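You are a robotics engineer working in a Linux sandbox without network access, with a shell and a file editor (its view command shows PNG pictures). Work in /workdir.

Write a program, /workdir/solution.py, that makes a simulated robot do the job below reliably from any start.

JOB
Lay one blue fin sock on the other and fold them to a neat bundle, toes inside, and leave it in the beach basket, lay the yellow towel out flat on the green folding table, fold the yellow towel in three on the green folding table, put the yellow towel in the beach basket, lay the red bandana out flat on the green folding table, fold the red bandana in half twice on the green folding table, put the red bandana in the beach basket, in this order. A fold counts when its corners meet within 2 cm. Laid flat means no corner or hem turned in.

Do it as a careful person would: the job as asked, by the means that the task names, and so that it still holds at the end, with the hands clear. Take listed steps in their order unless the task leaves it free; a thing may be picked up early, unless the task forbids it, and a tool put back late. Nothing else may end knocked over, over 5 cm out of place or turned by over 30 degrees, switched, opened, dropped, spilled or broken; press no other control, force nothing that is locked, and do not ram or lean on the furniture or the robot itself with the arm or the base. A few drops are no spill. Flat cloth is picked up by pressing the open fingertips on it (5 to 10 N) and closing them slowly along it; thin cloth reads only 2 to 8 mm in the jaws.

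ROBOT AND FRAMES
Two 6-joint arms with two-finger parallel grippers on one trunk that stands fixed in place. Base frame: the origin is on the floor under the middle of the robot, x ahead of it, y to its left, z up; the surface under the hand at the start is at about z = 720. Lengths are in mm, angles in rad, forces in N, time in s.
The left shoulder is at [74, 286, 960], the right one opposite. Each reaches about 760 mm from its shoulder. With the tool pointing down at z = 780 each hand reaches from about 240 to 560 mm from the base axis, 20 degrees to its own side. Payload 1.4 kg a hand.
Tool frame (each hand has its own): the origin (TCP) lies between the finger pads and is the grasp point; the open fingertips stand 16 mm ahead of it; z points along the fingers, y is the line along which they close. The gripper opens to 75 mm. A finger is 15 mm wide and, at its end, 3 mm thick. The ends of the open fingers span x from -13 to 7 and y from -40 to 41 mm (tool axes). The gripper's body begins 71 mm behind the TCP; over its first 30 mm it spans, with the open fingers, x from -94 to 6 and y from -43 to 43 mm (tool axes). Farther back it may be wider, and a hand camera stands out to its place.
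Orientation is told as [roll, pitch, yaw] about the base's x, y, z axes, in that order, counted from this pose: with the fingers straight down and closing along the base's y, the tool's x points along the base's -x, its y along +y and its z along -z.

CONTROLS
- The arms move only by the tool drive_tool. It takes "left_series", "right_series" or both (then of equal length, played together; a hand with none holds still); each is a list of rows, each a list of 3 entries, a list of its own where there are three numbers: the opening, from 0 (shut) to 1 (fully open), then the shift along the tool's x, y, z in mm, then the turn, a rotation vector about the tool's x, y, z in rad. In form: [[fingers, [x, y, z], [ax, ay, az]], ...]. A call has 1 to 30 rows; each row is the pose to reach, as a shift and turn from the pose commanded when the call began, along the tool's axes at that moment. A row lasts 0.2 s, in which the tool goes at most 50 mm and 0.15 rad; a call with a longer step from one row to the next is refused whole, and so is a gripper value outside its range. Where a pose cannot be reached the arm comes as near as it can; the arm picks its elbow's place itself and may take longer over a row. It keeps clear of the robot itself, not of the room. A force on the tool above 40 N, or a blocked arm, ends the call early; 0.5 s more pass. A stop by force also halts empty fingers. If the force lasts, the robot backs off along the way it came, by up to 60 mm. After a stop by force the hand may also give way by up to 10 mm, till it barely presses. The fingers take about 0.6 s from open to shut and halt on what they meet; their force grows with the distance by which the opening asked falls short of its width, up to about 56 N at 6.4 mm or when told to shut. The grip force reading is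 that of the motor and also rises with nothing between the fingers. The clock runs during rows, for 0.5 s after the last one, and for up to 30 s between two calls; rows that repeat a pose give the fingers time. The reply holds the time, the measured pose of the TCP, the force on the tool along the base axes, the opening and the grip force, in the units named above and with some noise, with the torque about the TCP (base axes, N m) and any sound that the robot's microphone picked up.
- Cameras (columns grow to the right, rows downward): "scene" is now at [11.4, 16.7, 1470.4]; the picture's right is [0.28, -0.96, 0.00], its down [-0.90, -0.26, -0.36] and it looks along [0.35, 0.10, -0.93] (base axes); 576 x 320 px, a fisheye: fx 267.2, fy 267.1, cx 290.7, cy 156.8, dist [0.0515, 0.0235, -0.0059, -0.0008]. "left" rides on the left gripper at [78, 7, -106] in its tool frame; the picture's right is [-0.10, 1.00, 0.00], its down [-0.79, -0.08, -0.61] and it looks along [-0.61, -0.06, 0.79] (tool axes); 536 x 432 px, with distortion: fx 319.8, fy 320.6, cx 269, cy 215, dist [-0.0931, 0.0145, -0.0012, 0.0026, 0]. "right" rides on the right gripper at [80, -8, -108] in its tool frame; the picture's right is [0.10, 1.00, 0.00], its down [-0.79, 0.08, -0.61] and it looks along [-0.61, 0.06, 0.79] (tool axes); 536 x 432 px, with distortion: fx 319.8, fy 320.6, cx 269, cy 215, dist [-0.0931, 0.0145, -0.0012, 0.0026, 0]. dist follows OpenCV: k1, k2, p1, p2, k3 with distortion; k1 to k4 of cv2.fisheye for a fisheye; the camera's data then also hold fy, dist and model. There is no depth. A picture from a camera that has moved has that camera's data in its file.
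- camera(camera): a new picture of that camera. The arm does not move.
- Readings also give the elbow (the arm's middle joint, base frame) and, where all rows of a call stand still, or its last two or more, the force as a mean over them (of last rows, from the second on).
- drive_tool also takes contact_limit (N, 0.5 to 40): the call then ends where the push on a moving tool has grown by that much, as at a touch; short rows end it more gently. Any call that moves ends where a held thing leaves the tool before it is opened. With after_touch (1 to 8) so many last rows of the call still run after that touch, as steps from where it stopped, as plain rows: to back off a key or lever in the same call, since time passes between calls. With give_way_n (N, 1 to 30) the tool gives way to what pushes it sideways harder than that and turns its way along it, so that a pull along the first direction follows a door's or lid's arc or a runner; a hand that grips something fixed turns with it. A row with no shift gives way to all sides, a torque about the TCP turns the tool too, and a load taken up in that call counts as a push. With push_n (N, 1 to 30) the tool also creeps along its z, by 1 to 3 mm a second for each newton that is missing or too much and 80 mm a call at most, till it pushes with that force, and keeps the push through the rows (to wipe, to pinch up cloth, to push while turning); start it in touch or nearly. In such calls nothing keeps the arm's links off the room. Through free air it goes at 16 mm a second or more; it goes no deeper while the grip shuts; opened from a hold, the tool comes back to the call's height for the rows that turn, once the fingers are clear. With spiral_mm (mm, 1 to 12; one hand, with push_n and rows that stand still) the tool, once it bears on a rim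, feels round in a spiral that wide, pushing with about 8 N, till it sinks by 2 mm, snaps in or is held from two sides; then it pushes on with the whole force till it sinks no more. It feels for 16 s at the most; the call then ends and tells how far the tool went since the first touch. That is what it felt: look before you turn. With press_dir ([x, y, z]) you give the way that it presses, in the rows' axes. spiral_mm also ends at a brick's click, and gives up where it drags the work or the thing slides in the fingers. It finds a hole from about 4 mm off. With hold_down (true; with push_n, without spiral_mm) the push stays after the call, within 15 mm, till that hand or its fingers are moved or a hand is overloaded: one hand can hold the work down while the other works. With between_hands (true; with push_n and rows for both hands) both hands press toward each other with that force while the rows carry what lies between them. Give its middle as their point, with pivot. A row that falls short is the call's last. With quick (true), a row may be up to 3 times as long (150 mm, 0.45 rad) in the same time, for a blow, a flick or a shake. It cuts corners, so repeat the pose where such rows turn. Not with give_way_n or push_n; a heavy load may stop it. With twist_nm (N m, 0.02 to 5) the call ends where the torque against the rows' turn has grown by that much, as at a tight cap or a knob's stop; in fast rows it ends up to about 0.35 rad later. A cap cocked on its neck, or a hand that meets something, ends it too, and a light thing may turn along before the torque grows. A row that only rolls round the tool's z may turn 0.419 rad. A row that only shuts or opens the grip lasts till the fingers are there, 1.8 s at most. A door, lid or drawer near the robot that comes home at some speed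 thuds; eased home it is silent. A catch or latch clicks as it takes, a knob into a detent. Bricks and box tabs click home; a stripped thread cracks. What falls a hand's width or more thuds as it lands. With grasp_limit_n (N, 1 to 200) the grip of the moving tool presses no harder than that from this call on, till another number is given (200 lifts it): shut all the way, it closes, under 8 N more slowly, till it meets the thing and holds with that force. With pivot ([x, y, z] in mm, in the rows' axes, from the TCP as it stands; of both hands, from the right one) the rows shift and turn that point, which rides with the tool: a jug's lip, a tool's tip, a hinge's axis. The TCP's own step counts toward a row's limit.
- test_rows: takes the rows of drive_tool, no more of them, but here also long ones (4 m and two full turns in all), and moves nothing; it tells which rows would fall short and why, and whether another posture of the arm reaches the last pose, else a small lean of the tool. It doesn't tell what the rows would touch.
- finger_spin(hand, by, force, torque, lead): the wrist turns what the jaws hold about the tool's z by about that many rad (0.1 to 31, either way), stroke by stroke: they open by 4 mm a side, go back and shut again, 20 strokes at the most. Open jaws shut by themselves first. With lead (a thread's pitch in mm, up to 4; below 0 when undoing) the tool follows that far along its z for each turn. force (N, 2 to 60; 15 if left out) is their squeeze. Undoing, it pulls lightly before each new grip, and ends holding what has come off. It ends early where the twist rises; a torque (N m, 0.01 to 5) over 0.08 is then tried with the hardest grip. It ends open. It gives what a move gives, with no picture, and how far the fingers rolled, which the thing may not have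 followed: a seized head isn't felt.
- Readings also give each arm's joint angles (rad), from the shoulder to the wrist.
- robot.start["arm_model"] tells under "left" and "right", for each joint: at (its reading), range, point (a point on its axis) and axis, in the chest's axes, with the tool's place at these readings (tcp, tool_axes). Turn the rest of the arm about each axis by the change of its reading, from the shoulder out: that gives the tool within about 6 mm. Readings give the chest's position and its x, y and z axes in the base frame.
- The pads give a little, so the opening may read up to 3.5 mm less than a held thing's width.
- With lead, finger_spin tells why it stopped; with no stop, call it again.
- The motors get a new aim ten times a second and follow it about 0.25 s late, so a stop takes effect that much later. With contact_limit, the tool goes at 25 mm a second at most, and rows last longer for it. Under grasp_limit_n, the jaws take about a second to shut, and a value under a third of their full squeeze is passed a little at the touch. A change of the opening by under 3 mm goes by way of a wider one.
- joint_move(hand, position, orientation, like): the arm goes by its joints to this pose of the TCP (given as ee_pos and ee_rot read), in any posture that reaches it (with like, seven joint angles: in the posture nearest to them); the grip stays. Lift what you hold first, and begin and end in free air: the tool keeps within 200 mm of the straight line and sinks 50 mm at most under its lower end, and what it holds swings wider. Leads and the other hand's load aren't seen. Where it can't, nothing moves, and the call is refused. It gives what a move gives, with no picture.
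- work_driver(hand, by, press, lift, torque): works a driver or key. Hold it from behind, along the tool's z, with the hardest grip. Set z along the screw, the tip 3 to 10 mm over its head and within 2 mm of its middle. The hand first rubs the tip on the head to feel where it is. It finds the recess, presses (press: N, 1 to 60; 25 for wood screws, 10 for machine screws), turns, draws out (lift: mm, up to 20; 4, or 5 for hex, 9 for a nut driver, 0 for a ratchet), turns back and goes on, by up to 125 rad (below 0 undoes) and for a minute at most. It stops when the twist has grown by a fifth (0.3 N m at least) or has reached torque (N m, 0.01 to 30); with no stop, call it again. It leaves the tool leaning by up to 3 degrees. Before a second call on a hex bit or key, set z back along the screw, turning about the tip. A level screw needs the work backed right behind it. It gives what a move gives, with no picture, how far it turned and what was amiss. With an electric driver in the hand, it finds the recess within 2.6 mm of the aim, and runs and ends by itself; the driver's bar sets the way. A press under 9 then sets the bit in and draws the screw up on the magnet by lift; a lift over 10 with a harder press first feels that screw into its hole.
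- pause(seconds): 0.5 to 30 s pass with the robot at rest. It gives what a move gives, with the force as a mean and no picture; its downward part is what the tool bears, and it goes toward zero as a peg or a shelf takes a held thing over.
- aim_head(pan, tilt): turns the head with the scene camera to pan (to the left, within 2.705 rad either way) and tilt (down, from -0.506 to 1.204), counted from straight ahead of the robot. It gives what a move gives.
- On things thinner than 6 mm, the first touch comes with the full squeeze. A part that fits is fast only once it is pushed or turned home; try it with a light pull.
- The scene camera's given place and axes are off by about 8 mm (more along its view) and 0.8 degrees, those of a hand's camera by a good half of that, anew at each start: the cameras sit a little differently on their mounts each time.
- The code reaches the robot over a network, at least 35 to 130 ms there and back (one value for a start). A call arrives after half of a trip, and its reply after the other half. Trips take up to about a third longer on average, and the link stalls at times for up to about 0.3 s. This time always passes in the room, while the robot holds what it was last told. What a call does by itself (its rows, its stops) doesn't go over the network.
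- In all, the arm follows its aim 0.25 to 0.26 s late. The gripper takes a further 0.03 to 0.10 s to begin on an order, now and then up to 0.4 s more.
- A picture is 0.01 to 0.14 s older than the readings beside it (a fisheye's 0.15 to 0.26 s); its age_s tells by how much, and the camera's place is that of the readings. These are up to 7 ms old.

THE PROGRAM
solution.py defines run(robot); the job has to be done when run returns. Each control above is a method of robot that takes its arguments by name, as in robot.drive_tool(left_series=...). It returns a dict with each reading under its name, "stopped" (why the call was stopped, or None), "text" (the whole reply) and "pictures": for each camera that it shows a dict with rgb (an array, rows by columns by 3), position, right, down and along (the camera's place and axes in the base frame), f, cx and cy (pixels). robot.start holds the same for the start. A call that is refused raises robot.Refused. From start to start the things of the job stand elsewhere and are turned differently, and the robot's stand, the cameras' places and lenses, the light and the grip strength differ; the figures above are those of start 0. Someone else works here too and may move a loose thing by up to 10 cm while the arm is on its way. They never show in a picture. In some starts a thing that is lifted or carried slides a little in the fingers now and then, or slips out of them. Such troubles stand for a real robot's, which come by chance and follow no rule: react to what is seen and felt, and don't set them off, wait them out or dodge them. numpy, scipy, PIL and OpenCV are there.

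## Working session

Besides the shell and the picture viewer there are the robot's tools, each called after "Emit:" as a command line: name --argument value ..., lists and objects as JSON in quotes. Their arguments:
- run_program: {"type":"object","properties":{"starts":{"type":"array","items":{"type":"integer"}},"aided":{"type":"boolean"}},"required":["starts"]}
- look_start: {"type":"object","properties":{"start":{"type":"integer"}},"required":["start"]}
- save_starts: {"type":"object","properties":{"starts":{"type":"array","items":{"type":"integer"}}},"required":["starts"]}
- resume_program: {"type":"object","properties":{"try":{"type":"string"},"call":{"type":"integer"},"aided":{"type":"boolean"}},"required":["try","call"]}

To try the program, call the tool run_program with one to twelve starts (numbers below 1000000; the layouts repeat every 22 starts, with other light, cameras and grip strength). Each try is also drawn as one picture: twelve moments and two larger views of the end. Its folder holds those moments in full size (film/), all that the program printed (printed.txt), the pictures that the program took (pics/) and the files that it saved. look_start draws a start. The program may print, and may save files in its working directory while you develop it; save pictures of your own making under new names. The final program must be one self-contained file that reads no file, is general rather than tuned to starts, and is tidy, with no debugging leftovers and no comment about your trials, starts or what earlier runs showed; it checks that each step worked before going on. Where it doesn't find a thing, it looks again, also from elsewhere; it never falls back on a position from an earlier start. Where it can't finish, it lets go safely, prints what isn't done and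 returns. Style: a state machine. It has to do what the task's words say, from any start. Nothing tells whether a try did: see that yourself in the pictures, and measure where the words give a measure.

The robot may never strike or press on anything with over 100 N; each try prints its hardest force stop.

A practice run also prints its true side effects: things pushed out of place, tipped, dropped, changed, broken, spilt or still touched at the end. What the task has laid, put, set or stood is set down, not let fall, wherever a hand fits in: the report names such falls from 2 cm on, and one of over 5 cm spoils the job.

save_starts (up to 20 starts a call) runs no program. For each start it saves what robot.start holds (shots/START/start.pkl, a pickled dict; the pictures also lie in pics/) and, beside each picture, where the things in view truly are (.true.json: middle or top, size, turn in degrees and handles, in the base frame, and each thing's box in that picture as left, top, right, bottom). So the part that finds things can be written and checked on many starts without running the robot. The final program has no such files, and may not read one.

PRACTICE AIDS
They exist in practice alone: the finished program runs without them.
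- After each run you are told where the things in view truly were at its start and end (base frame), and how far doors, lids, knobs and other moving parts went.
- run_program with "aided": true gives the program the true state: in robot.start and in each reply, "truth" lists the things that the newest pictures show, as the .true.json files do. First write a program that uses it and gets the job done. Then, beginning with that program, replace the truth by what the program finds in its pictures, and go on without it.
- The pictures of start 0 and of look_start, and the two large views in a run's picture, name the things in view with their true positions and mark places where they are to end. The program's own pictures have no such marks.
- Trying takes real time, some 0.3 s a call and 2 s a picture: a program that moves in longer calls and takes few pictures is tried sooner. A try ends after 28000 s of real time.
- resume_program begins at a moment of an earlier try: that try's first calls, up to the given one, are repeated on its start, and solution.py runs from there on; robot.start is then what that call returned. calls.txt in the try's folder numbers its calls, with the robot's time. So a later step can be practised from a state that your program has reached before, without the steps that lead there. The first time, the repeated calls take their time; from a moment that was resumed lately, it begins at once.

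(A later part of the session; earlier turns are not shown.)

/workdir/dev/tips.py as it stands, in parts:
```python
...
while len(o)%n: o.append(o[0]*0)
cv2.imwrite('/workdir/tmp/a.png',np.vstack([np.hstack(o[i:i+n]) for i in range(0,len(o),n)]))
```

Emit:
run_program --starts '[4,6,14,20,2,8,10,11,12,18,1,7]' --aided true

```text
start 4: the program ran to its end; ended at 688 s after 426 calls; force stops 0; side effects: beach basket was pushed out of place; picture: runs/021_start4/film.png
truly, at the start (base frame, mm): beach basket top [562.0, -427.0, 724.0], turned -94.0 degrees; blue fin sock middle [380.0, 26.0, 723.0], its own corners (two of the hem, then the upper outer ends) [[229.0, 134.0, 726.0], [343.0, -50.0, 722.0], [566.0, -33.0, 723.0], [556.0, 42.0, 726.0]], the middle of its top edge [359.0, 47.0, 722.0], 100% lying open; blue fin sock middle [375.0, -151.0, 723.0], its own corners (two of the hem, then the upper outer ends) [[254.0, -9.0, 726.0], [320.0, -215.0, 722.0], [541.0, -253.0, 723.0], [549.0, -178.0, 726.0]], the middle of its top edge [359.0, -125.0, 722.0], 100% lying open; yellow towel middle [327.0, 296.0, 741.0], its own corners [[275.0, 336.0, 723.0], [360.0, 420.0, 724.0], [409.0, 360.0, 731.0], [205.0, 237.0, 723.0]], 26% lying open; green folding table top [500.0, -40.0, 720.0], turned -90.0 degrees; red bandana middle [604.0, 299.0, 749.0], its own corners [[623.0, 312.0, 721.0], [528.0, 172.0, 731.0], [669.0, 329.0, 733.0], [685.0, 436.0, 721.0]], 15% lying open
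truly, at the end (base frame, mm): blue fin sock middle [469.0, -497.0, 752.0], its own corners (two of the hem, then the upper outer ends) [[488.0, -486.0, 756.0], [403.0, -540.0, 736.0], [521.0, -493.0, 738.0], [496.0, -526.0, 742.0]], the middle of its top edge [462.0, -496.0, 770.0], 48% lying open; yellow towel middle [332.0, 473.0, 746.0], its own corners [[328.0, 457.0, 722.0], [332.0, 566.0, 721.0], [338.0, 540.0, 759.0], [275.0, 392.0, 723.0]], 21% lying open; green folding table top [500.0, -40.0, 720.0], turned -90.0 degrees; red bandana middle [386.0, -57.0, 726.0], its own corners [[288.0, -258.0, 721.0], [265.0, -193.0, 721.0], [270.0, 197.0, 721.0], [598.0, -21.0, 729.0]], 62% lying open

start 6: the program ran to its end; ended at 605 s after 349 calls; force stops 0; side effects: none; picture: runs/021_start6/film.png
truly, at the start (base frame, mm): beach basket top [477.0, -447.0, 724.0], turned -92.0 degrees; blue fin sock middle [380.0, 26.0, 723.0], its own corners (two of the hem, then the upper outer ends) [[229.0, 134.0, 726.0], [343.0, -50.0, 722.0], [566.0, -33.0, 723.0], [556.0, 42.0, 726.0]], the middle of its top edge [359.0, 47.0, 722.0], 100% lying open; blue fin sock middle [375.0, -151.0, 723.0], its own corners (two of the hem, then the upper outer ends) [[254.0, -9.0, 726.0], [320.0, -215.0, 722.0], [541.0, -253.0, 723.0], [549.0, -178.0, 726.0]], the middle of its top edge [359.0, -125.0, 722.0], 100% lying open; yellow towel middle [391.0, 384.0, 742.0], its own corners [[342.0, 403.0, 723.0], [410.0, 524.0, 723.0], [455.0, 465.0, 731.0], [322.0, 236.0, 734.0]], 25% lying open; green folding table top [500.0, -40.0, 720.0], turned -90.0 degrees; red bandana middle [680.0, 348.0, 756.0], its own corners [[709.0, 350.0, 721.0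], [583.0, 249.0, 729.0], [731.0, 330.0, 728.0], [754.0, 475.0, 721.0]], 13% lying open
truly, at the end (base frame, mm): beach basket top [446.0, -511.0, 724.0], turned -82.0 degrees; blue fin sock middle [381.0, -518.0, 737.0], its own corners (two of the hem, then the upper outer ends) [[402.0, -507.0, 725.0], [306.0, -512.0, 730.0], [412.0, -538.0, 725.0], [403.0, -563.0, 726.0]], the middle of its top edge [387.0, -493.0, 747.0], 31% lying open; blue fin sock middle [382.0, -527.0, 762.0], its own corners (two of the hem, then the upper outer ends) [[406.0, -506.0, 742.0], [322.0, -559.0, 725.0], [404.0, -563.0, 740.0], [415.0, -572.0, 737.0]], the middle of its top edge [372.0, -531.0, 786.0], 38% lying open; yellow towel middle [336.0, 454.0, 752.0], its own corners [[309.0, 511.0, 723.0], [297.0, 539.0, 723.0], [343.0, 543.0, 770.0], [267.0, 408.0, 724.0]], 17% lying open; green folding table top [500.0, -40.0, 720.0], turned -90.0 degrees; red bandana middle [392.0, 13.0, 725.0], its own corners [[582.0, 22.0, 721.0], [278.0, -228.0, 735.0], [577.0, -8.0, 721.0], [334.0, 270.0, 721.0]], 47% lying open; beach basket middle [446.0, -511.0, 740.0], turned -82.0 degrees

start 14: the program ran to its end; ended at 512 s after 312 calls; force stops 0; side effects: none; picture: runs/021_start14/film.png
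truly, at the start (base frame, mm): beach basket top [390.0, -473.0, 724.0], turned 90.0 degrees; blue fin sock middle [380.0, 26.0, 723.0], its own corners (two of the hem, then the upper outer ends) [[229.0, 134.0, 726.0], [343.0, -49.0, 722.0], [566.0, -33.0, 723.0], [556.0, 42.0, 726.0]], the middle of its top edge [359.0, 47.0, 722.0], 100% lying open; blue fin sock middle [375.0, -150.0, 723.0], its own corners (two of the hem, then the upper outer ends) [[254.0, -9.0, 726.0], [320.0, -215.0, 722.0], [541.0, -253.0, 723.0], [549.0, -178.0, 726.0]], the middle of its top edge [359.0, -125.0, 722.0], 100% lying open; yellow towel middle [283.0, 346.0, 742.0], its own corners [[235.0, 385.0, 723.0], [328.0, 464.0, 724.0], [380.0, 411.0, 734.0], [218.0, 207.0, 727.0]], 26% lying open; green folding table top [500.0, -40.0, 720.0], turned -90.0 degrees; red bandana middle [571.0, 309.0, 749.0], its own corners [[593.0, 307.0, 721.0], [491.0, 185.0, 722.0], [617.0, 322.0, 721.0], [634.0, 451.0, 721.0]], 15% lying open
truly, at the end (base frame, mm): beach basket top [366.0, -522.0, 724.0], turned 87.0 degrees; blue fin sock middle [317.0, -516.0, 737.0], its own corners (two of the hem, then the upper outer ends) [[330.0, -517.0, 726.0], [248.0, -498.0, 726.0], [335.0, -553.0, 725.0], [336.0, -570.0, 727.0]], the middle of its top edge [327.0, -497.0, 755.0], 35% lying open; blue fin sock middle [303.0, -530.0, 763.0], its own corners (two of the hem, then the upper outer ends) [[349.0, -489.0, 747.0], [238.0, -515.0, 729.0], [331.0, -572.0, 735.0], [342.0, -584.0, 727.0]], the middle of its top edge [287.0, -523.0, 792.0], 37% lying open; yellow towel middle [331.0, 458.0, 747.0], its own corners [[264.0, 490.0, 723.0], [348.0, 576.0, 683.0], [399.0, 524.0, 764.0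], [295.0, 368.0, 727.0]], 21% lying open; green folding table top [500.0, -40.0, 720.0], turned -90.0 degrees; red bandana middle [384.0, -189.0, 728.0], its own corners [[285.0, -12.0, 746.0], [330.0, -329.0, 757.0], [436.0, -379.0, 722.0], [244.0, -53.0, 728.0]], 38% lying open; beach basket middle [366.0, -522.0, 740.0], turned 87.0 degrees

start 20: the program ran to its end; ended at 621 s after 359 calls; force stops 0; side effects: none; picture: runs/021_start20/film.png
truly, at the start (base frame, mm): beach basket top [400.0, -550.0, 724.0], turned -90.0 degrees; blue fin sock middle [380.0, -74.0, 723.0], its own corners (two of the hem, then the upper outer ends) [[229.0, 34.0, 726.0], [343.0, -149.0, 722.0], [566.0, -133.0, 723.0], [556.0, -58.0, 726.0]], the middle of its top edge [359.0, -53.0, 722.0], 100% lying open; blue fin sock middle [375.0, -250.0, 723.0], its own corners (two of the hem, then the upper outer ends) [[254.0, -109.0, 726.0], [320.0, -315.0, 722.0], [541.0, -353.0, 723.0], [549.0, -278.0, 726.0]], the middle of its top edge [359.0, -225.0, 722.0], 100% lying open; yellow towel middle [291.0, 246.0, 741.0], its own corners [[247.0, 288.0, 723.0], [345.0, 362.0, 723.0], [383.0, 293.0, 732.0], [153.0, 191.0, 731.0]], 28% lying open; green folding table top [500.0, -140.0, 720.0], turned -90.0 degrees; red bandana middle [570.0, 242.0, 742.0], its own corners [[569.0, 250.0, 721.0], [473.0, 127.0, 724.0], [643.0, 222.0, 728.0], [616.0, 394.0, 725.0]], 23% lying open
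truly, at the end (base frame, mm): beach basket top [400.0, -550.0, 724.0], turned -90.0 degrees; blue fin sock middle [339.0, -546.0, 737.0], its own corners (two of the hem, then the upper outer ends) [[351.0, -546.0, 728.0], [295.0, -501.0, 755.0], [351.0, -570.0, 725.0], [395.0, -566.0, 727.0]], the middle of its top edge [349.0, -542.0, 744.0], 33% lying open; blue fin sock middle [331.0, -565.0, 761.0], its own corners (two of the hem, then the upper outer ends) [[328.0, -542.0, 755.0], [270.0, -563.0, 753.0], [381.0, -596.0, 738.0], [388.0, -555.0, 752.0]], the middle of its top edge [335.0, -537.0, 787.0], 32% lying open; yellow towel middle [328.0, 340.0, 746.0], its own corners [[260.0, 352.0, 723.0], [323.0, 455.0, 723.0], [380.0, 389.0, 754.0], [238.0, 269.0, 724.0]], 22% lying open; green folding table top [500.0, -140.0, 720.0], turned -90.0 degrees; red bandana middle [419.0, -9.0, 722.0], its own corners [[625.0, 196.0, 721.0], [239.0, 168.0, 746.0], [240.0, -180.0, 749.0], [607.0, -214.0, 730.0]], 89% lying open; beach basket middle [400.0, -550.0, 740.0], turned -90.0 degrees

start 2: the program ran to its end; ended at 614 s after 392 calls; force stops 0; side effects: none; picture: runs/021_start2/film.png
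truly, at the start (base frame, mm): beach basket top [493.0, -573.0, 724.0], turned 88.0 degrees; blue fin sock middle [380.0, -74.0, 723.0], its own corners (two of the hem, then the upper outer ends) [[229.0, 34.0, 726.0], [343.0, -149.0, 722.0], [566.0, -133.0, 723.0], [556.0, -58.0, 726.0]], the middle of its top edge [359.0, -53.0, 722.0], 100% lying open; blue fin sock middle [375.0, -250.0, 723.0], its own corners (two of the hem, then the upper outer ends) [[254.0, -109.0, 726.0], [320.0, -315.0, 722.0], [541.0, -353.0, 723.0], [549.0, -278.0, 726.0]], the middle of its top edge [359.0, -225.0, 722.0], 100% lying open; yellow towel middle [361.0, 273.0, 741.0], its own corners [[310.0, 315.0, 723.0], [405.0, 405.0, 723.0], [453.0, 337.0, 735.0], [295.0, 128.0, 726.0]], 27% lying open; green folding table top [500.0, -140.0, 720.0], turned -90.0 degrees; red bandana middle [662.0, 245.0, 749.0], its own corners [[684.0, 237.0, 721.0], [556.0, 154.0, 721.0], [733.0, 237.0, 721.0], [753.0, 361.0, 740.0]], 14% lying open
truly, at the end (base frame, mm): beach basket top [493.0, -573.0, 724.0], turned 88.0 degrees; blue fin sock middle [428.0, -585.0, 734.0], its own corners (two of the hem, then the upper outer ends) [[444.0, -558.0, 726.0], [362.0, -614.0, 725.0], [439.0, -585.0, 726.0], [442.0, -615.0, 726.0]], the middle of its top edge [429.0, -601.0, 743.0], 46% lying open; blue fin sock middle [426.0, -565.0, 757.0], its own corners (two of the hem, then the upper outer ends) [[445.0, -562.0, 750.0], [385.0, -585.0, 741.0], [452.0, -606.0, 746.0], [471.0, -562.0, 749.0]], the middle of its top edge [429.0, -534.0, 769.0], 38% lying open; yellow towel middle [316.0, 350.0, 749.0], its own corners [[296.0, 459.0, 727.0], [366.0, 454.0, 725.0], [408.0, 401.0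, 723.0], [239.0, 345.0, 725.0]], 19% lying open; green folding table top [500.0, -140.0, 720.0], turned -90.0 degrees; red bandana middle [453.0, -14.0, 723.0], its own corners [[284.0, 215.0, 728.0], [239.0, -150.0, 729.0], [627.0, -236.0, 728.0], [637.0, 82.0, 725.0]], 87% lying open; beach basket middle [493.0, -573.0, 740.0], turned 88.0 degrees

start 8: the program ran to its end; ended at 610 s after 373 calls; force stops 0; side effects: none; picture: runs/021_start8/film.png
truly, at the start (base frame, mm): beach basket top [450.0, -500.0, 724.0], turned -90.0 degrees; blue fin sock middle [430.0, -24.0, 723.0], its own corners (two of the hem, then the upper outer ends) [[279.0, 84.0, 726.0], [393.0, -100.0, 722.0], [616.0, -83.0, 723.0], [606.0, -8.0, 726.0]], the middle of its top edge [409.0, -3.0, 722.0], 100% lying open; blue fin sock middle [425.0, -201.0, 723.0], its own corners (two of the hem, then the upper outer ends) [[304.0, -59.0, 726.0], [370.0, -265.0, 722.0], [591.0, -303.0, 723.0], [599.0, -228.0, 726.0]], the middle of its top edge [409.0, -175.0, 722.0], 100% lying open; yellow towel middle [338.0, 275.0, 742.0], its own corners [[303.0, 317.0, 723.0], [410.0, 385.0, 728.0], [433.0, 310.0, 730.0], [192.0, 248.0, 748.0]], 25% lying open; green folding table top [550.0, -90.0, 720.0], turned -90.0 degrees; red bandana middle [657.0, 267.0, 744.0], its own corners [[672.0, 261.0, 721.0], [541.0, 163.0, 725.0], [691.0, 250.0, 721.0], [753.0, 366.0, 721.0]], 19% lying open
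truly, at the end (base frame, mm): beach basket top [421.0, -538.0, 724.0], turned -83.0 degrees; blue fin sock middle [358.0, -541.0, 738.0], its own corners (two of the hem, then the upper outer ends) [[366.0, -540.0, 727.0], [296.0, -544.0, 732.0], [380.0, -545.0, 726.0], [395.0, -589.0, 726.0]], the middle of its top edge [369.0, -519.0, 747.0], 32% lying open; blue fin sock middle [353.0, -587.0, 747.0], its own corners (two of the hem, then the upper outer ends) [[373.0, -507.0, 741.0], [300.0, -579.0, 738.0], [398.0, -569.0, 745.0], [422.0, -581.0, 726.0]], the middle of its top edge [331.0, -622.0, 745.0], 54% lying open; yellow towel middle [301.0, 398.0, 748.0], its own corners [[243.0, 410.0, 723.0], [370.0, 448.0, 723.0], [318.0, 441.0, 750.0], [215.0, 367.0, 723.0]], 20% lying open; green folding table top [550.0, -90.0, 720.0], turned -90.0 degrees; red bandana middle [468.0, -8.0, 723.0], its own corners [[263.0, -87.0, 721.0], [287.0, -31.0, 744.0], [642.0, -69.0, 756.0], [669.0, -96.0, 721.0]], 46% lying open; beach basket middle [421.0, -538.0, 740.0], turned -83.0 degrees

start 10: the program ran to its end; ended at 607 s after 379 calls; force stops 0; side effects: none; picture: runs/021_start10/film.png
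truly, at the start (base frame, mm): beach basket top [430.0, -433.0, 724.0], turned 95.0 degrees; blue fin sock middle [380.0, 26.0, 723.0], its own corners (two of the hem, then the upper outer ends) [[229.0, 134.0, 726.0], [343.0, -49.0, 722.0], [566.0, -33.0, 723.0], [556.0, 42.0, 726.0]], the middle of its top edge [359.0, 47.0, 722.0], 100% lying open; blue fin sock middle [375.0, -150.0, 723.0], its own corners (two of the hem, then the upper outer ends) [[254.0, -9.0, 726.0], [320.0, -215.0, 722.0], [541.0, -253.0, 723.0], [549.0, -178.0, 726.0]], the middle of its top edge [359.0, -125.0, 722.0], 100% lying open; yellow towel middle [305.0, 377.0, 743.0], its own corners [[246.0, 403.0, 723.0], [316.0, 511.0, 723.0], [367.0, 453.0, 729.0], [214.0, 265.0, 754.0]], 26% lying open; green folding table top [500.0, -40.0, 720.0], turned -90.0 degrees; red bandana middle [618.0, 401.0, 751.0], its own corners [[635.0, 414.0, 721.0], [557.0, 276.0, 723.0], [682.0, 418.0, 742.0], [634.0, 536.0, 721.0]], 14% lying open
truly, at the end (base frame, mm): blue fin sock middle [373.0, -423.0, 736.0], its own corners (two of the hem, then the upper outer ends) [[385.0, -428.0, 727.0], [297.0, -414.0, 728.0], [395.0, -451.0, 725.0], [381.0, -476.0, 726.0]], the middle of its top edge [377.0, -401.0, 755.0], 37% lying open; blue fin sock middle [359.0, -435.0, 762.0], its own corners (two of the hem, then the upper outer ends) [[396.0, -419.0, 741.0], [305.0, -429.0, 737.0], [398.0, -456.0, 753.0], [377.0, -470.0, 751.0]], the middle of its top edge [354.0, -444.0, 778.0], 33% lying open; yellow towel middle [459.0, -15.0, 724.0], its own corners [[654.0, -198.0, 726.0], [708.0, 95.0, 723.0], [222.0, 130.0, 729.0], [311.0, -55.0, 728.0]], 90% lying open; green folding table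 top [500.0, -40.0, 720.0], turned -90.0 degrees; red bandana middle [630.0, 451.0, 756.0], its own corners [[607.0, 492.0, 721.0], [557.0, 361.0, 721.0], [676.0, 499.0, 766.0], [586.0, 501.0, 724.0]], 12% lying open; beach basket middle [430.0, -433.0, 740.0], turned 95.0 degrees

start 11: the program ran to its end; ended at 313 s after 186 calls; force stops 0; side effects: none; picture: runs/021_start11/film.png
truly, at the start (base frame, mm): beach basket top [400.0, -450.0, 724.0], turned -90.0 degrees; blue fin sock middle [380.0, 26.0, 723.0], its own corners (two of the hem, then the upper outer ends) [[229.0, 134.0, 726.0], [343.0, -50.0, 722.0], [566.0, -33.0, 723.0], [556.0, 42.0, 726.0]], the middle of its top edge [359.0, 47.0, 722.0], 100% lying open; blue fin sock middle [375.0, -151.0, 723.0], its own corners (two of the hem, then the upper outer ends) [[254.0, -9.0, 726.0], [320.0, -215.0, 722.0], [541.0, -253.0, 723.0], [549.0, -178.0, 726.0]], the middle of its top edge [359.0, -125.0, 722.0], 100% lying open; yellow towel middle [371.0, 385.0, 742.0], its own corners [[331.0, 431.0, 723.0], [430.0, 495.0, 723.0], [468.0, 427.0, 732.0], [237.0, 355.0, 723.0]], 26% lying open; green folding table top [500.0, -40.0, 720.0], turned -90.0 degrees; red bandana middle [637.0, 309.0, 747.0], its own corners [[650.0, 316.0, 721.0], [589.0, 158.0, 728.0], [738.0, 309.0, 721.0], [660.0, 460.0, 725.0]], 17% lying open
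truly, at the end (base frame, mm): beach basket top [400.0, -450.0, 724.0], turned -90.0 degrees; blue fin sock middle [329.0, -439.0, 738.0], its own corners (two of the hem, then the upper outer ends) [[342.0, -435.0, 726.0], [261.0, -411.0, 752.0], [363.0, -469.0, 725.0], [344.0, -494.0, 726.0]], the middle of its top edge [341.0, -421.0, 747.0], 29% lying open; blue fin sock middle [333.0, -446.0, 763.0], its own corners (two of the hem, then the upper outer ends) [[361.0, -416.0, 729.0], [273.0, -465.0, 732.0], [357.0, -485.0, 753.0], [356.0, -491.0, 736.0]], the middle of its top edge [326.0, -445.0, 783.0], 36% lying open; yellow towel middle [338.0, 25.0, 732.0], its own corners [[352.0, 188.0, 748.0], [388.0, -103.0, 735.0], [324.0, -117.0, 756.0], [300.0, 160.0, 742.0]], 29% lying open; green folding table top [500.0, -40.0, 720.0], turned -90.0 degrees; red bandana middle [645.0, 470.0, 747.0], its own corners [[628.0, 468.0, 721.0], [637.0, 353.0, 721.0], [708.0, 521.0, 721.0], [612.0, 528.0, 722.0]], 15% lying open; beach basket middle [400.0, -450.0, 740.0], turned -90.0 degrees

start 12: the program ran to its end; ended at 564 s after 343 calls; force stops 0; side effects: none; picture: runs/021_start12/film.png
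truly, at the start (base frame, mm): beach basket top [463.0, -470.0, 724.0], turned -88.0 degrees; blue fin sock middle [380.0, 26.0, 723.0], its own corners (two of the hem, then the upper outer ends) [[229.0, 134.0, 726.0], [343.0, -50.0, 722.0], [566.0, -33.0, 723.0], [556.0, 42.0, 726.0]], the middle of its top edge [359.0, 47.0, 722.0], 100% lying open; blue fin sock middle [375.0, -151.0, 723.0], its own corners (two of the hem, then the upper outer ends) [[254.0, -9.0, 726.0], [320.0, -215.0, 722.0], [541.0, -253.0, 723.0], [549.0, -178.0, 726.0]], the middle of its top edge [359.0, -125.0, 722.0], 100% lying open; yellow towel middle [382.0, 387.0, 742.0], its own corners [[326.0, 412.0, 723.0], [393.0, 515.0, 723.0], [462.0, 470.0, 731.0], [358.0, 228.0, 730.0]], 26% lying open; green folding table top [500.0, -40.0, 720.0], turned -90.0 degrees; red bandana middle [680.0, 348.0, 748.0], its own corners [[699.0, 359.0, 721.0], [570.0, 260.0, 721.0], [772.0, 355.0, 731.0], [747.0, 483.0, 721.0]], 16% lying open
truly, at the end (base frame, mm): beach basket top [463.0, -470.0, 724.0], turned -88.0 degrees; blue fin sock middle [391.0, -467.0, 737.0], its own corners (two of the hem, then the upper outer ends) [[412.0, -459.0, 726.0], [317.0, -483.0, 737.0], [420.0, -490.0, 725.0], [412.0, -511.0, 726.0]], the middle of its top edge [392.0, -444.0, 746.0], 34% lying open; blue fin sock middle [390.0, -472.0, 764.0], its own corners (two of the hem, then the upper outer ends) [[416.0, -456.0, 739.0], [309.0, -477.0, 755.0], [445.0, -505.0, 744.0], [403.0, -509.0, 730.0]], the middle of its top edge [381.0, -438.0, 786.0], 36% lying open; yellow towel middle [375.0, 17.0, 735.0], its own corners [[373.0, -137.0, 731.0], [409.0, 144.0, 740.0], [383.0, 147.0, 759.0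], [266.0, -113.0, 755.0]], 27% lying open; green folding table top [500.0, -40.0, 720.0], turned -90.0 degrees; red bandana middle [628.0, 458.0, 751.0], its own corners [[602.0, 431.0, 721.0], [553.0, 366.0, 721.0], [629.0, 410.0, 723.0], [667.0, 401.0, 721.0]], 14% lying open; beach basket middle [463.0, -470.0, 740.0], turned -88.0 degrees

start 18: the program ran to its end; ended at 432 s after 278 calls; force stops 0; side effects: none; picture: runs/021_start18/film.png
truly, at the start (base frame, mm): beach basket top [400.0, -450.0, 724.0], turned -90.0 degrees; blue fin sock middle [380.0, 26.0, 723.0], its own corners (two of the hem, then the upper outer ends) [[229.0, 134.0, 726.0], [343.0, -49.0, 722.0], [566.0, -33.0, 723.0], [556.0, 42.0, 726.0]], the middle of its top edge [359.0, 47.0, 722.0], 100% lying open; blue fin sock middle [375.0, -150.0, 723.0], its own corners (two of the hem, then the upper outer ends) [[254.0, -9.0, 726.0], [320.0, -215.0, 722.0], [541.0, -253.0, 723.0], [549.0, -178.0, 726.0]], the middle of its top edge [359.0, -125.0, 722.0], 100% lying open; yellow towel middle [394.0, 301.0, 742.0], its own corners [[348.0, 347.0, 723.0], [444.0, 419.0, 723.0], [474.0, 355.0, 732.0], [311.0, 160.0, 723.0]], 28% lying open; green folding table top [500.0, -40.0, 720.0], turned -90.0 degrees; red bandana middle [637.0, 387.0, 748.0], its own corners [[661.0, 397.0, 721.0], [588.0, 248.0, 722.0], [696.0, 406.0, 745.0], [685.0, 527.0, 729.0]], 15% lying open; beach basket middle [400.0, -450.0, 740.0], turned -90.0 degrees
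truly, at the end (base frame, mm): blue fin sock middle [332.0, -451.0, 762.0], its own corners (two of the hem, then the upper outer ends) [[357.0, -460.0, 744.0], [263.0, -474.0, 753.0], [353.0, -503.0, 732.0], [383.0, -456.0, 733.0]], the middle of its top edge [328.0, -450.0, 774.0], 40% lying open; yellow towel middle [386.0, -18.0, 732.0], its own corners [[285.0, 112.0, 723.0], [323.0, -173.0, 750.0], [446.0, -163.0, 741.0], [407.0, 123.0, 747.0]], 34% lying open; green folding table top [500.0, -40.0, 720.0], turned -90.0 degrees; red bandana middle [645.0, 455.0, 750.0], its own corners [[644.0, 471.0, 721.0], [578.0, 404.0, 721.0], [717.0, 480.0, 735.0], [695.0, 572.0, 721.0]], 13% lying open

start 1: the program ran to its end; ended at 639 s after 443 calls; force stops 1, the hardest at 40 N; side effects: none; picture: runs/021_start1/film.png
truly, at the start (base frame, mm): beach basket top [400.0, -350.0, 724.0], turned -90.0 degrees; blue fin sock middle [380.0, 126.0, 723.0], its own corners (two of the hem, then the upper outer ends) [[229.0, 234.0, 726.0], [343.0, 50.0, 722.0], [566.0, 67.0, 723.0], [556.0, 142.0, 726.0]], the middle of its top edge [359.0, 147.0, 722.0], 100% lying open; blue fin sock middle [375.0, -51.0, 723.0], its own corners (two of the hem, then the upper outer ends) [[254.0, 91.0, 726.0], [320.0, -115.0, 722.0], [541.0, -153.0, 723.0], [549.0, -78.0, 726.0]], the middle of its top edge [359.0, -25.0, 722.0], 100% lying open; yellow towel middle [301.0, 445.0, 742.0], its own corners [[244.0, 471.0, 723.0], [305.0, 576.0, 723.0], [368.0, 528.0, 730.0], [267.0, 289.0, 726.0]], 26% lying open; green folding table top [500.0, 60.0, 720.0], turned -90.0 degrees; red bandana middle [640.0, 426.0, 751.0], its own corners [[671.0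, 416.0, 721.0], [542.0, 327.0, 721.0], [695.0, 416.0, 721.0], [683.0, 566.0, 721.0]], 14% lying open; beach basket middle [400.0, -350.0, 740.0], turned -90.0 degrees
truly, at the end (base frame, mm): beach basket top [383.0, -389.0, 724.0], turned -82.0 degrees; blue fin sock middle [314.0, -410.0, 739.0], its own corners (two of the hem, then the upper outer ends) [[307.0, -358.0, 726.0], [260.0, -369.0, 732.0], [310.0, -406.0, 725.0], [342.0, -418.0, 725.0]], the middle of its top edge [341.0, -394.0, 744.0], 30% lying open; blue fin sock middle [316.0, -397.0, 759.0], its own corners (two of the hem, then the upper outer ends) [[349.0, -395.0, 725.0], [226.0, -402.0, 737.0], [352.0, -416.0, 745.0], [374.0, -417.0, 727.0]], the middle of its top edge [301.0, -365.0, 770.0], 36% lying open; yellow towel middle [550.0, 26.0, 727.0], its own corners [[656.0, -175.0, 727.0], [743.0, 105.0, 723.0], [653.0, 142.0, 728.0], [536.0, -125.0, 729.0]], 58% lying open; green folding table top [500.0, 60.0, 720.0], turned -90.0 degrees; red bandana middle [639.0, 426.0, 751.0], its own corners [[671.0, 416.0, 721.0], [539.0, 327.0, 721.0], [695.0, 416.0, 721.0], [683.0, 566.0, 721.0]], 14% lying open; beach basket middle [383.0, -389.0, 740.0], turned -82.0 degrees

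start 7: the program ran to its end; ended at 453 s after 281 calls; force stops 0; side effects: none; picture: runs/021_start7/film.png
truly, at the start (base frame, mm): beach basket top [476.0, -513.0, 724.0], turned -88.0 degrees; blue fin sock middle [430.0, -24.0, 723.0], its own corners (two of the hem, then the upper outer ends) [[279.0, 84.0, 726.0], [393.0, -100.0, 722.0], [616.0, -83.0, 723.0], [606.0, -8.0, 726.0]], the middle of its top edge [409.0, -3.0, 722.0], 100% lying open; blue fin sock middle [425.0, -201.0, 723.0], its own corners (two of the hem, then the upper outer ends) [[304.0, -59.0, 726.0], [370.0, -265.0, 722.0], [591.0, -303.0, 723.0], [599.0, -228.0, 726.0]], the middle of its top edge [409.0, -175.0, 722.0], 100% lying open; yellow towel middle [428.0, 295.0, 743.0], its own corners [[371.0, 310.0, 723.0], [415.0, 423.0, 725.0], [483.0, 387.0, 731.0], [349.0, 160.0, 756.0]], 24% lying open; green folding table top [550.0, -90.0, 720.0], turned -90.0 degrees; red bandana middle [726.0, 331.0, 750.0], its own corners [[748.0, 333.0, 721.0], [645.0, 210.0, 721.0], [787.0, 319.0, 723.0], [783.0, 450.0, 721.0]], 15% lying open
truly, at the end (base frame, mm): beach basket top [476.0, -513.0, 724.0], turned -88.0 degrees; blue fin sock middle [415.0, -516.0, 739.0], its own corners (two of the hem, then the upper outer ends) [[428.0, -516.0, 727.0], [355.0, -519.0, 727.0], [436.0, -538.0, 725.0], [463.0, -557.0, 726.0]], the middle of its top edge [428.0, -497.0, 755.0], 35% lying open; blue fin sock middle [420.0, -499.0, 754.0], its own corners (two of the hem, then the upper outer ends) [[449.0, -474.0, 769.0], [355.0, -530.0, 736.0], [459.0, -528.0, 742.0], [478.0, -564.0, 725.0]], the middle of its top edge [411.0, -479.0, 769.0], 47%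 lying open; yellow towel middle [362.0, 38.0, 731.0], its own corners [[399.0, -112.0, 736.0], [359.0, 173.0, 733.0], [267.0, 181.0, 726.0], [292.0, -105.0, 733.0]], 32% lying open; green folding table top [550.0, -90.0, 720.0], turned -90.0 degrees; beach basket middle [476.0, -513.0, 740.0], turned -88.0 degrees
```

```bash
cd /workdir; cat > dev/seq.py <<'E'
"""seq.py width cols run starts... : the looks at the sheets, labelled with the action before"""
import sys,cv2,numpy as np,glob,re,os
w=int(sys.argv[1]); n=int(sys.argv[2]); out=[]
for s in sys.argv[4:]:
    s,_,rng=s.partition(':'); lo,hi=(map(int,rng.split('-')) if rng else (0,99999))
    R=f'/workdir/runs/{sys.argv[3]}_start{s}'; ev=[(int(m[1]),m[2]) for l in open(R+'/log.txt') if (m:=re.match(r'\[(\d+) \d+s\] (pair|single|slide|fold|SETBACK|brush|tug|smooth|shift|stow|lay )',l))]; last=0
    for f in sorted(glob.glob(R+'/dbg/*.jpg')):
        if not re.search(os.environ.get('K','towel|bandana')+r'\w*\.jpg',f): continue
        k=int(f.split('/')[-1].split('_')[1]); a='+'.join(e[:4] for i,e in ev if last<=i<k); last=k
        if not lo<=k<=hi or (not a and out): continue
        im=cv2.imread(f); H,W=im.shape[:2]; im=im[max(0,H-660):H-30,max(0,W//2-440):W//2+340]
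        im=cv2.resize(im,(w,int(w*0.8)),interpolation=cv2.INTER_AREA); cv2.putText(im,f'{s} {k} {a}',(3,12),0,0.42,(255,255,255),1,cv2.LINE_AA); out.append(im)
while len(out)%n: out.append(out[0]*0)
cv2.imwrite('/workdir/tmp/a.png',np.vstack([np.hstack(out[i:i+n]) for i in range(0,len(out),n)]))
E
sed -i "s/os.environ.get('K','towel|bandana')+/'('+os.environ.get('K','towel|bandana')+')'+/" dev/seq.py; python3 dev/seq.py 172 11 021 4 6 14 20 2 8; grep -h -E "SETBACK|TEXT|STOPPED|Traceback" runs/021_*/log.txt | sed -E 's/^\[[^]]*\] //; s/[0-9.]+/N/g' | cut -c1-170 | sort | uniq -c | sort -rn | head -30
```

```text
      8 STOPPED stopped in row N (right hand): the held thing left the tool; the commanded pose is now the measured one
      6 SETBACK no fold
      5 STOPPED stopped in row N (left hand): the held thing left the tool; the commanded pose is now the measured one
      2 TEXT ["right hand out of reach, approached as far as the arm can: row N (row N: the arm can't take that pose from this posture; short by N mm and N rad)"]
      2 STOPPED stopped in row N (left hand): the arm was blocked; the commanded pose is now the measured one
      2 SETBACK the towel is not where it was seen
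      2 SETBACK the pinch missed the bandana
      2 SETBACK a move fell short: out of reach
      1 STOPPED stopped in row N (right hand): the force on the tool passed its limit at N N (the readings are from after the stop); the commanded pose is now the measured one
      1 SETBACK the pinch missed the towel
      1 SETBACK a move fell short: stopped in row N (right hand): the held thing left the tool; the commanded pose is now the measured one
      1 SETBACK a move fell short: stopped in row N (left hand): the held thing left the tool; the commanded pose is now the measured one
      1 SETBACK a move fell short: stopped in row N (left hand): the arm was blocked; the commanded pose is now the measured one
```

View /workdir/tmp/a.png

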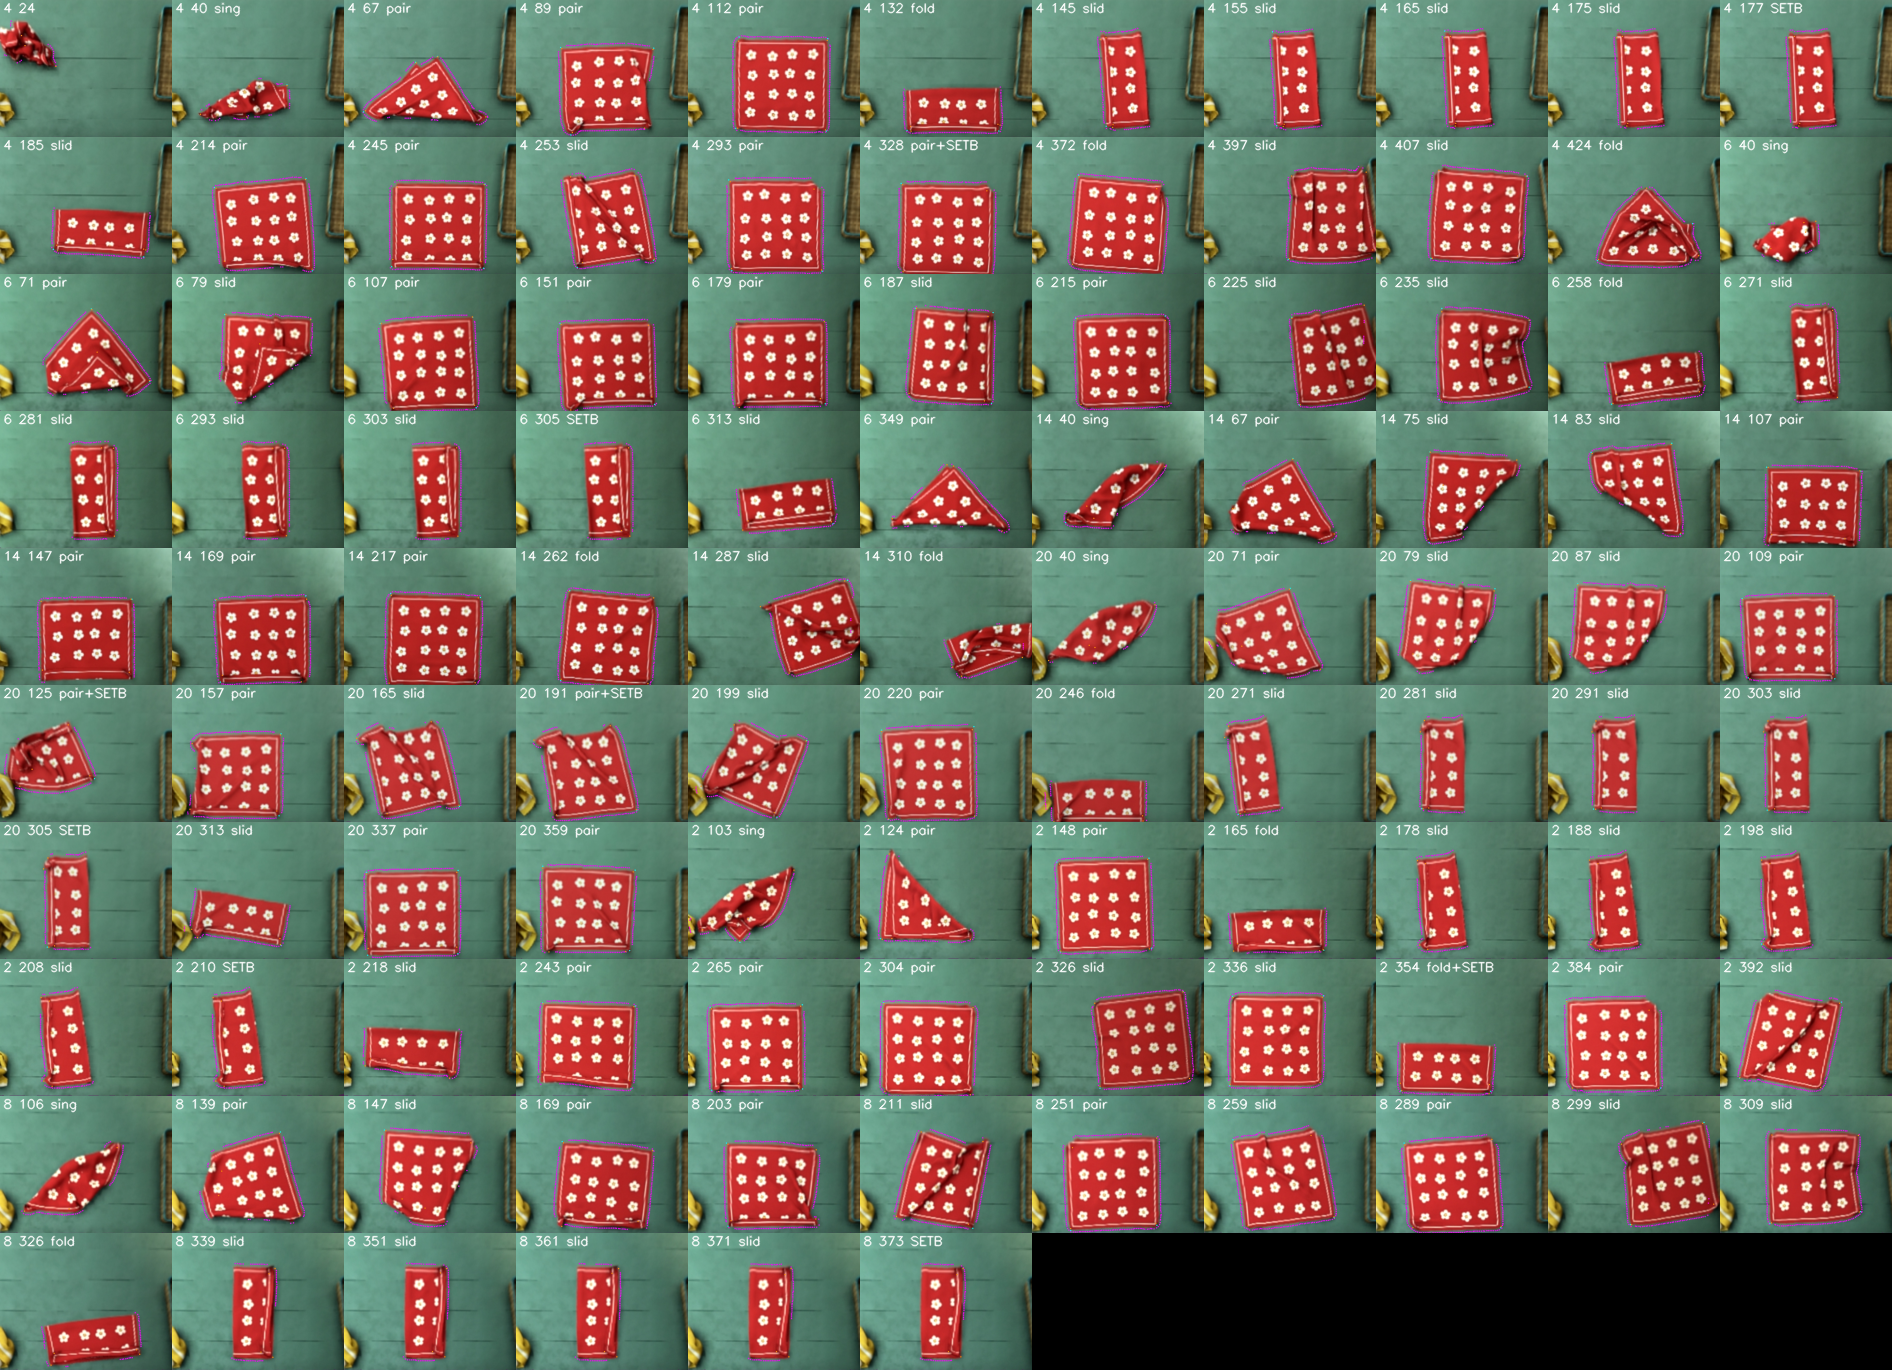

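```bash
cd /workdir && python3 dev/seq.py 172 11 021 10 11 12 18 1 7; grep -h -E "VARIANT" runs/021_*/log.txt | dev/lg; cat > tmp/t9.py <<'E'
import re,glob,sys,collections
C=collections.defaultdict(list)
for f in glob.glob(f'/workdir/runs/{sys.argv[1]}_*/log.txt'):
    for l in open(f):
        if 'PINCH' in l:
            l=l.replace('np.float64','').replace('(',' ').replace(')',' ').replace(',',' ').replace("'",' ').replace('[',' ').replace(']',' ').split()
            name,deep=l[3],l[4]; r=l[5:]
            for i in range(0,len(r),6):
                C[name,deep,r[i],'tilt>.35' if float(r[i+2])>0.35 else 'tilt<'].append((float(r[i+4])>0.35,int(r[i+5].split(':')[1]) if ':' in r[i+5] else -1))
for k in sorted(C): print(k,sum(a for a,b in C[k]),'/',len(C[k]),sorted(b for a,b in C[k] if a)[::4])
E
python3 tmp/t9.py 021
```

```text
[154 259s] VARIANT towel FOLD1 -0.90 35 [[8 13 20] [14 -20 23]]
[184 310s] VARIANT towel FOLD2 0.00 35 [[-42 -8 36] [3 -12 22]]
[305 495s] VARIANT towel FOLD1 -0.50 35 [[17 13 11] [26 -49 23]]
[341 562s] VARIANT towel FOLD2 -0.50 0 [[5 -39 35] [-52 -18 39]]
[262 436s] VARIANT bandana FOLD1 0.00 35 [[8 -3 5] [-24 -8 1]]
[310 510s] VARIANT bandana FOLD2 -0.90 0 [[5 -1 37] [-8 -38 26]]
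[246 379s] VARIANT towel FOLD1 -0.50 35 [[6 10 20] [9 -19 17]]
[276 430s] VARIANT towel FOLD2 -0.50 35 [[10 -8 30] [-2 27 3]]
[165 266s] VARIANT bandana FOLD1 -0.50 35 [[-5 -20 37] [-44 -8 11]]
[246 442s] VARIANT bandana FOLD1 -0.90 35 [[-14 -12 17] [21 15 36]]
[132 237s] VARIANT bandana FOLD1 -0.50 35 [[-23 19 17] [-15 4 4]]
[372 602s] VARIANT bandana FOLD1 -0.50 35 [[-7 -25 5] [-28 -31 1]]
[424 686s] VARIANT bandana FOLD2 0.00 35 [[20 -2 1] [17 -10 1]]
[258 474s] VARIANT bandana FOLD1 -0.50 35 [[-30 6 4] [-33 -7 7]]
[249 403s] VARIANT towel FOLD1 -0.50 0 [[-8 -14 27] [-30 11 15]]
[279 450s] VARIANT towel FOLD2 -0.50 35 [[-23 -44 13] [50 11 6]]
[326 542s] VARIANT bandana FOLD1 -0.50 0 [[-9 -18 39] [-36 -12 27]]
('bandana', '0.00', 'False', 'tilt<') 12 / 15 [9, 24, 31]
('bandana', '0.00', 'False', 'tilt>.35') 2 / 2 [9]
('bandana', '0.00', 'True', 'tilt<') 33 / 43 [2, 4, 6, 7, 9, 14, 17, 21, 58]
('bandana', '0.00', 'True', 'tilt>.35') 34 / 40 [3, 5, 5, 7, 8, 12, 16, 19, 73]
('bandana', '18.00', 'True', 'tilt<') 2 / 4 [6]
('bandana', '18.00', 'True', 'tilt>.35') 1 / 1 [4]
('bandana', '8.00', 'False', 'tilt<') 3 / 3 [34]
('bandana', '8.00', 'True', 'tilt<') 6 / 10 [2, 16]
('bandana', '8.00', 'True', 'tilt>.35') 5 / 6 [14, 17]
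('towel', '0.00', 'False', 'tilt<') 12 / 12 [32, 88, 103]
('towel', '0.00', 'False', 'tilt>.35') 2 / 2 [52]
('towel', '0.00', 'True', 'tilt<') 62 / 66 [2, 3, 4, 5, 5, 7, 7, 8, 10, 11, 13, 15, 18, 21, 35, 45]
('towel', '0.00', 'True', 'tilt>.35') 13 / 13 [3, 6, 11, 106]
('towel', '18.00', 'True', 'tilt<') 0 / 1 []
('towel', '8.00', 'True', 'tilt<') 3 / 4 [9]
```

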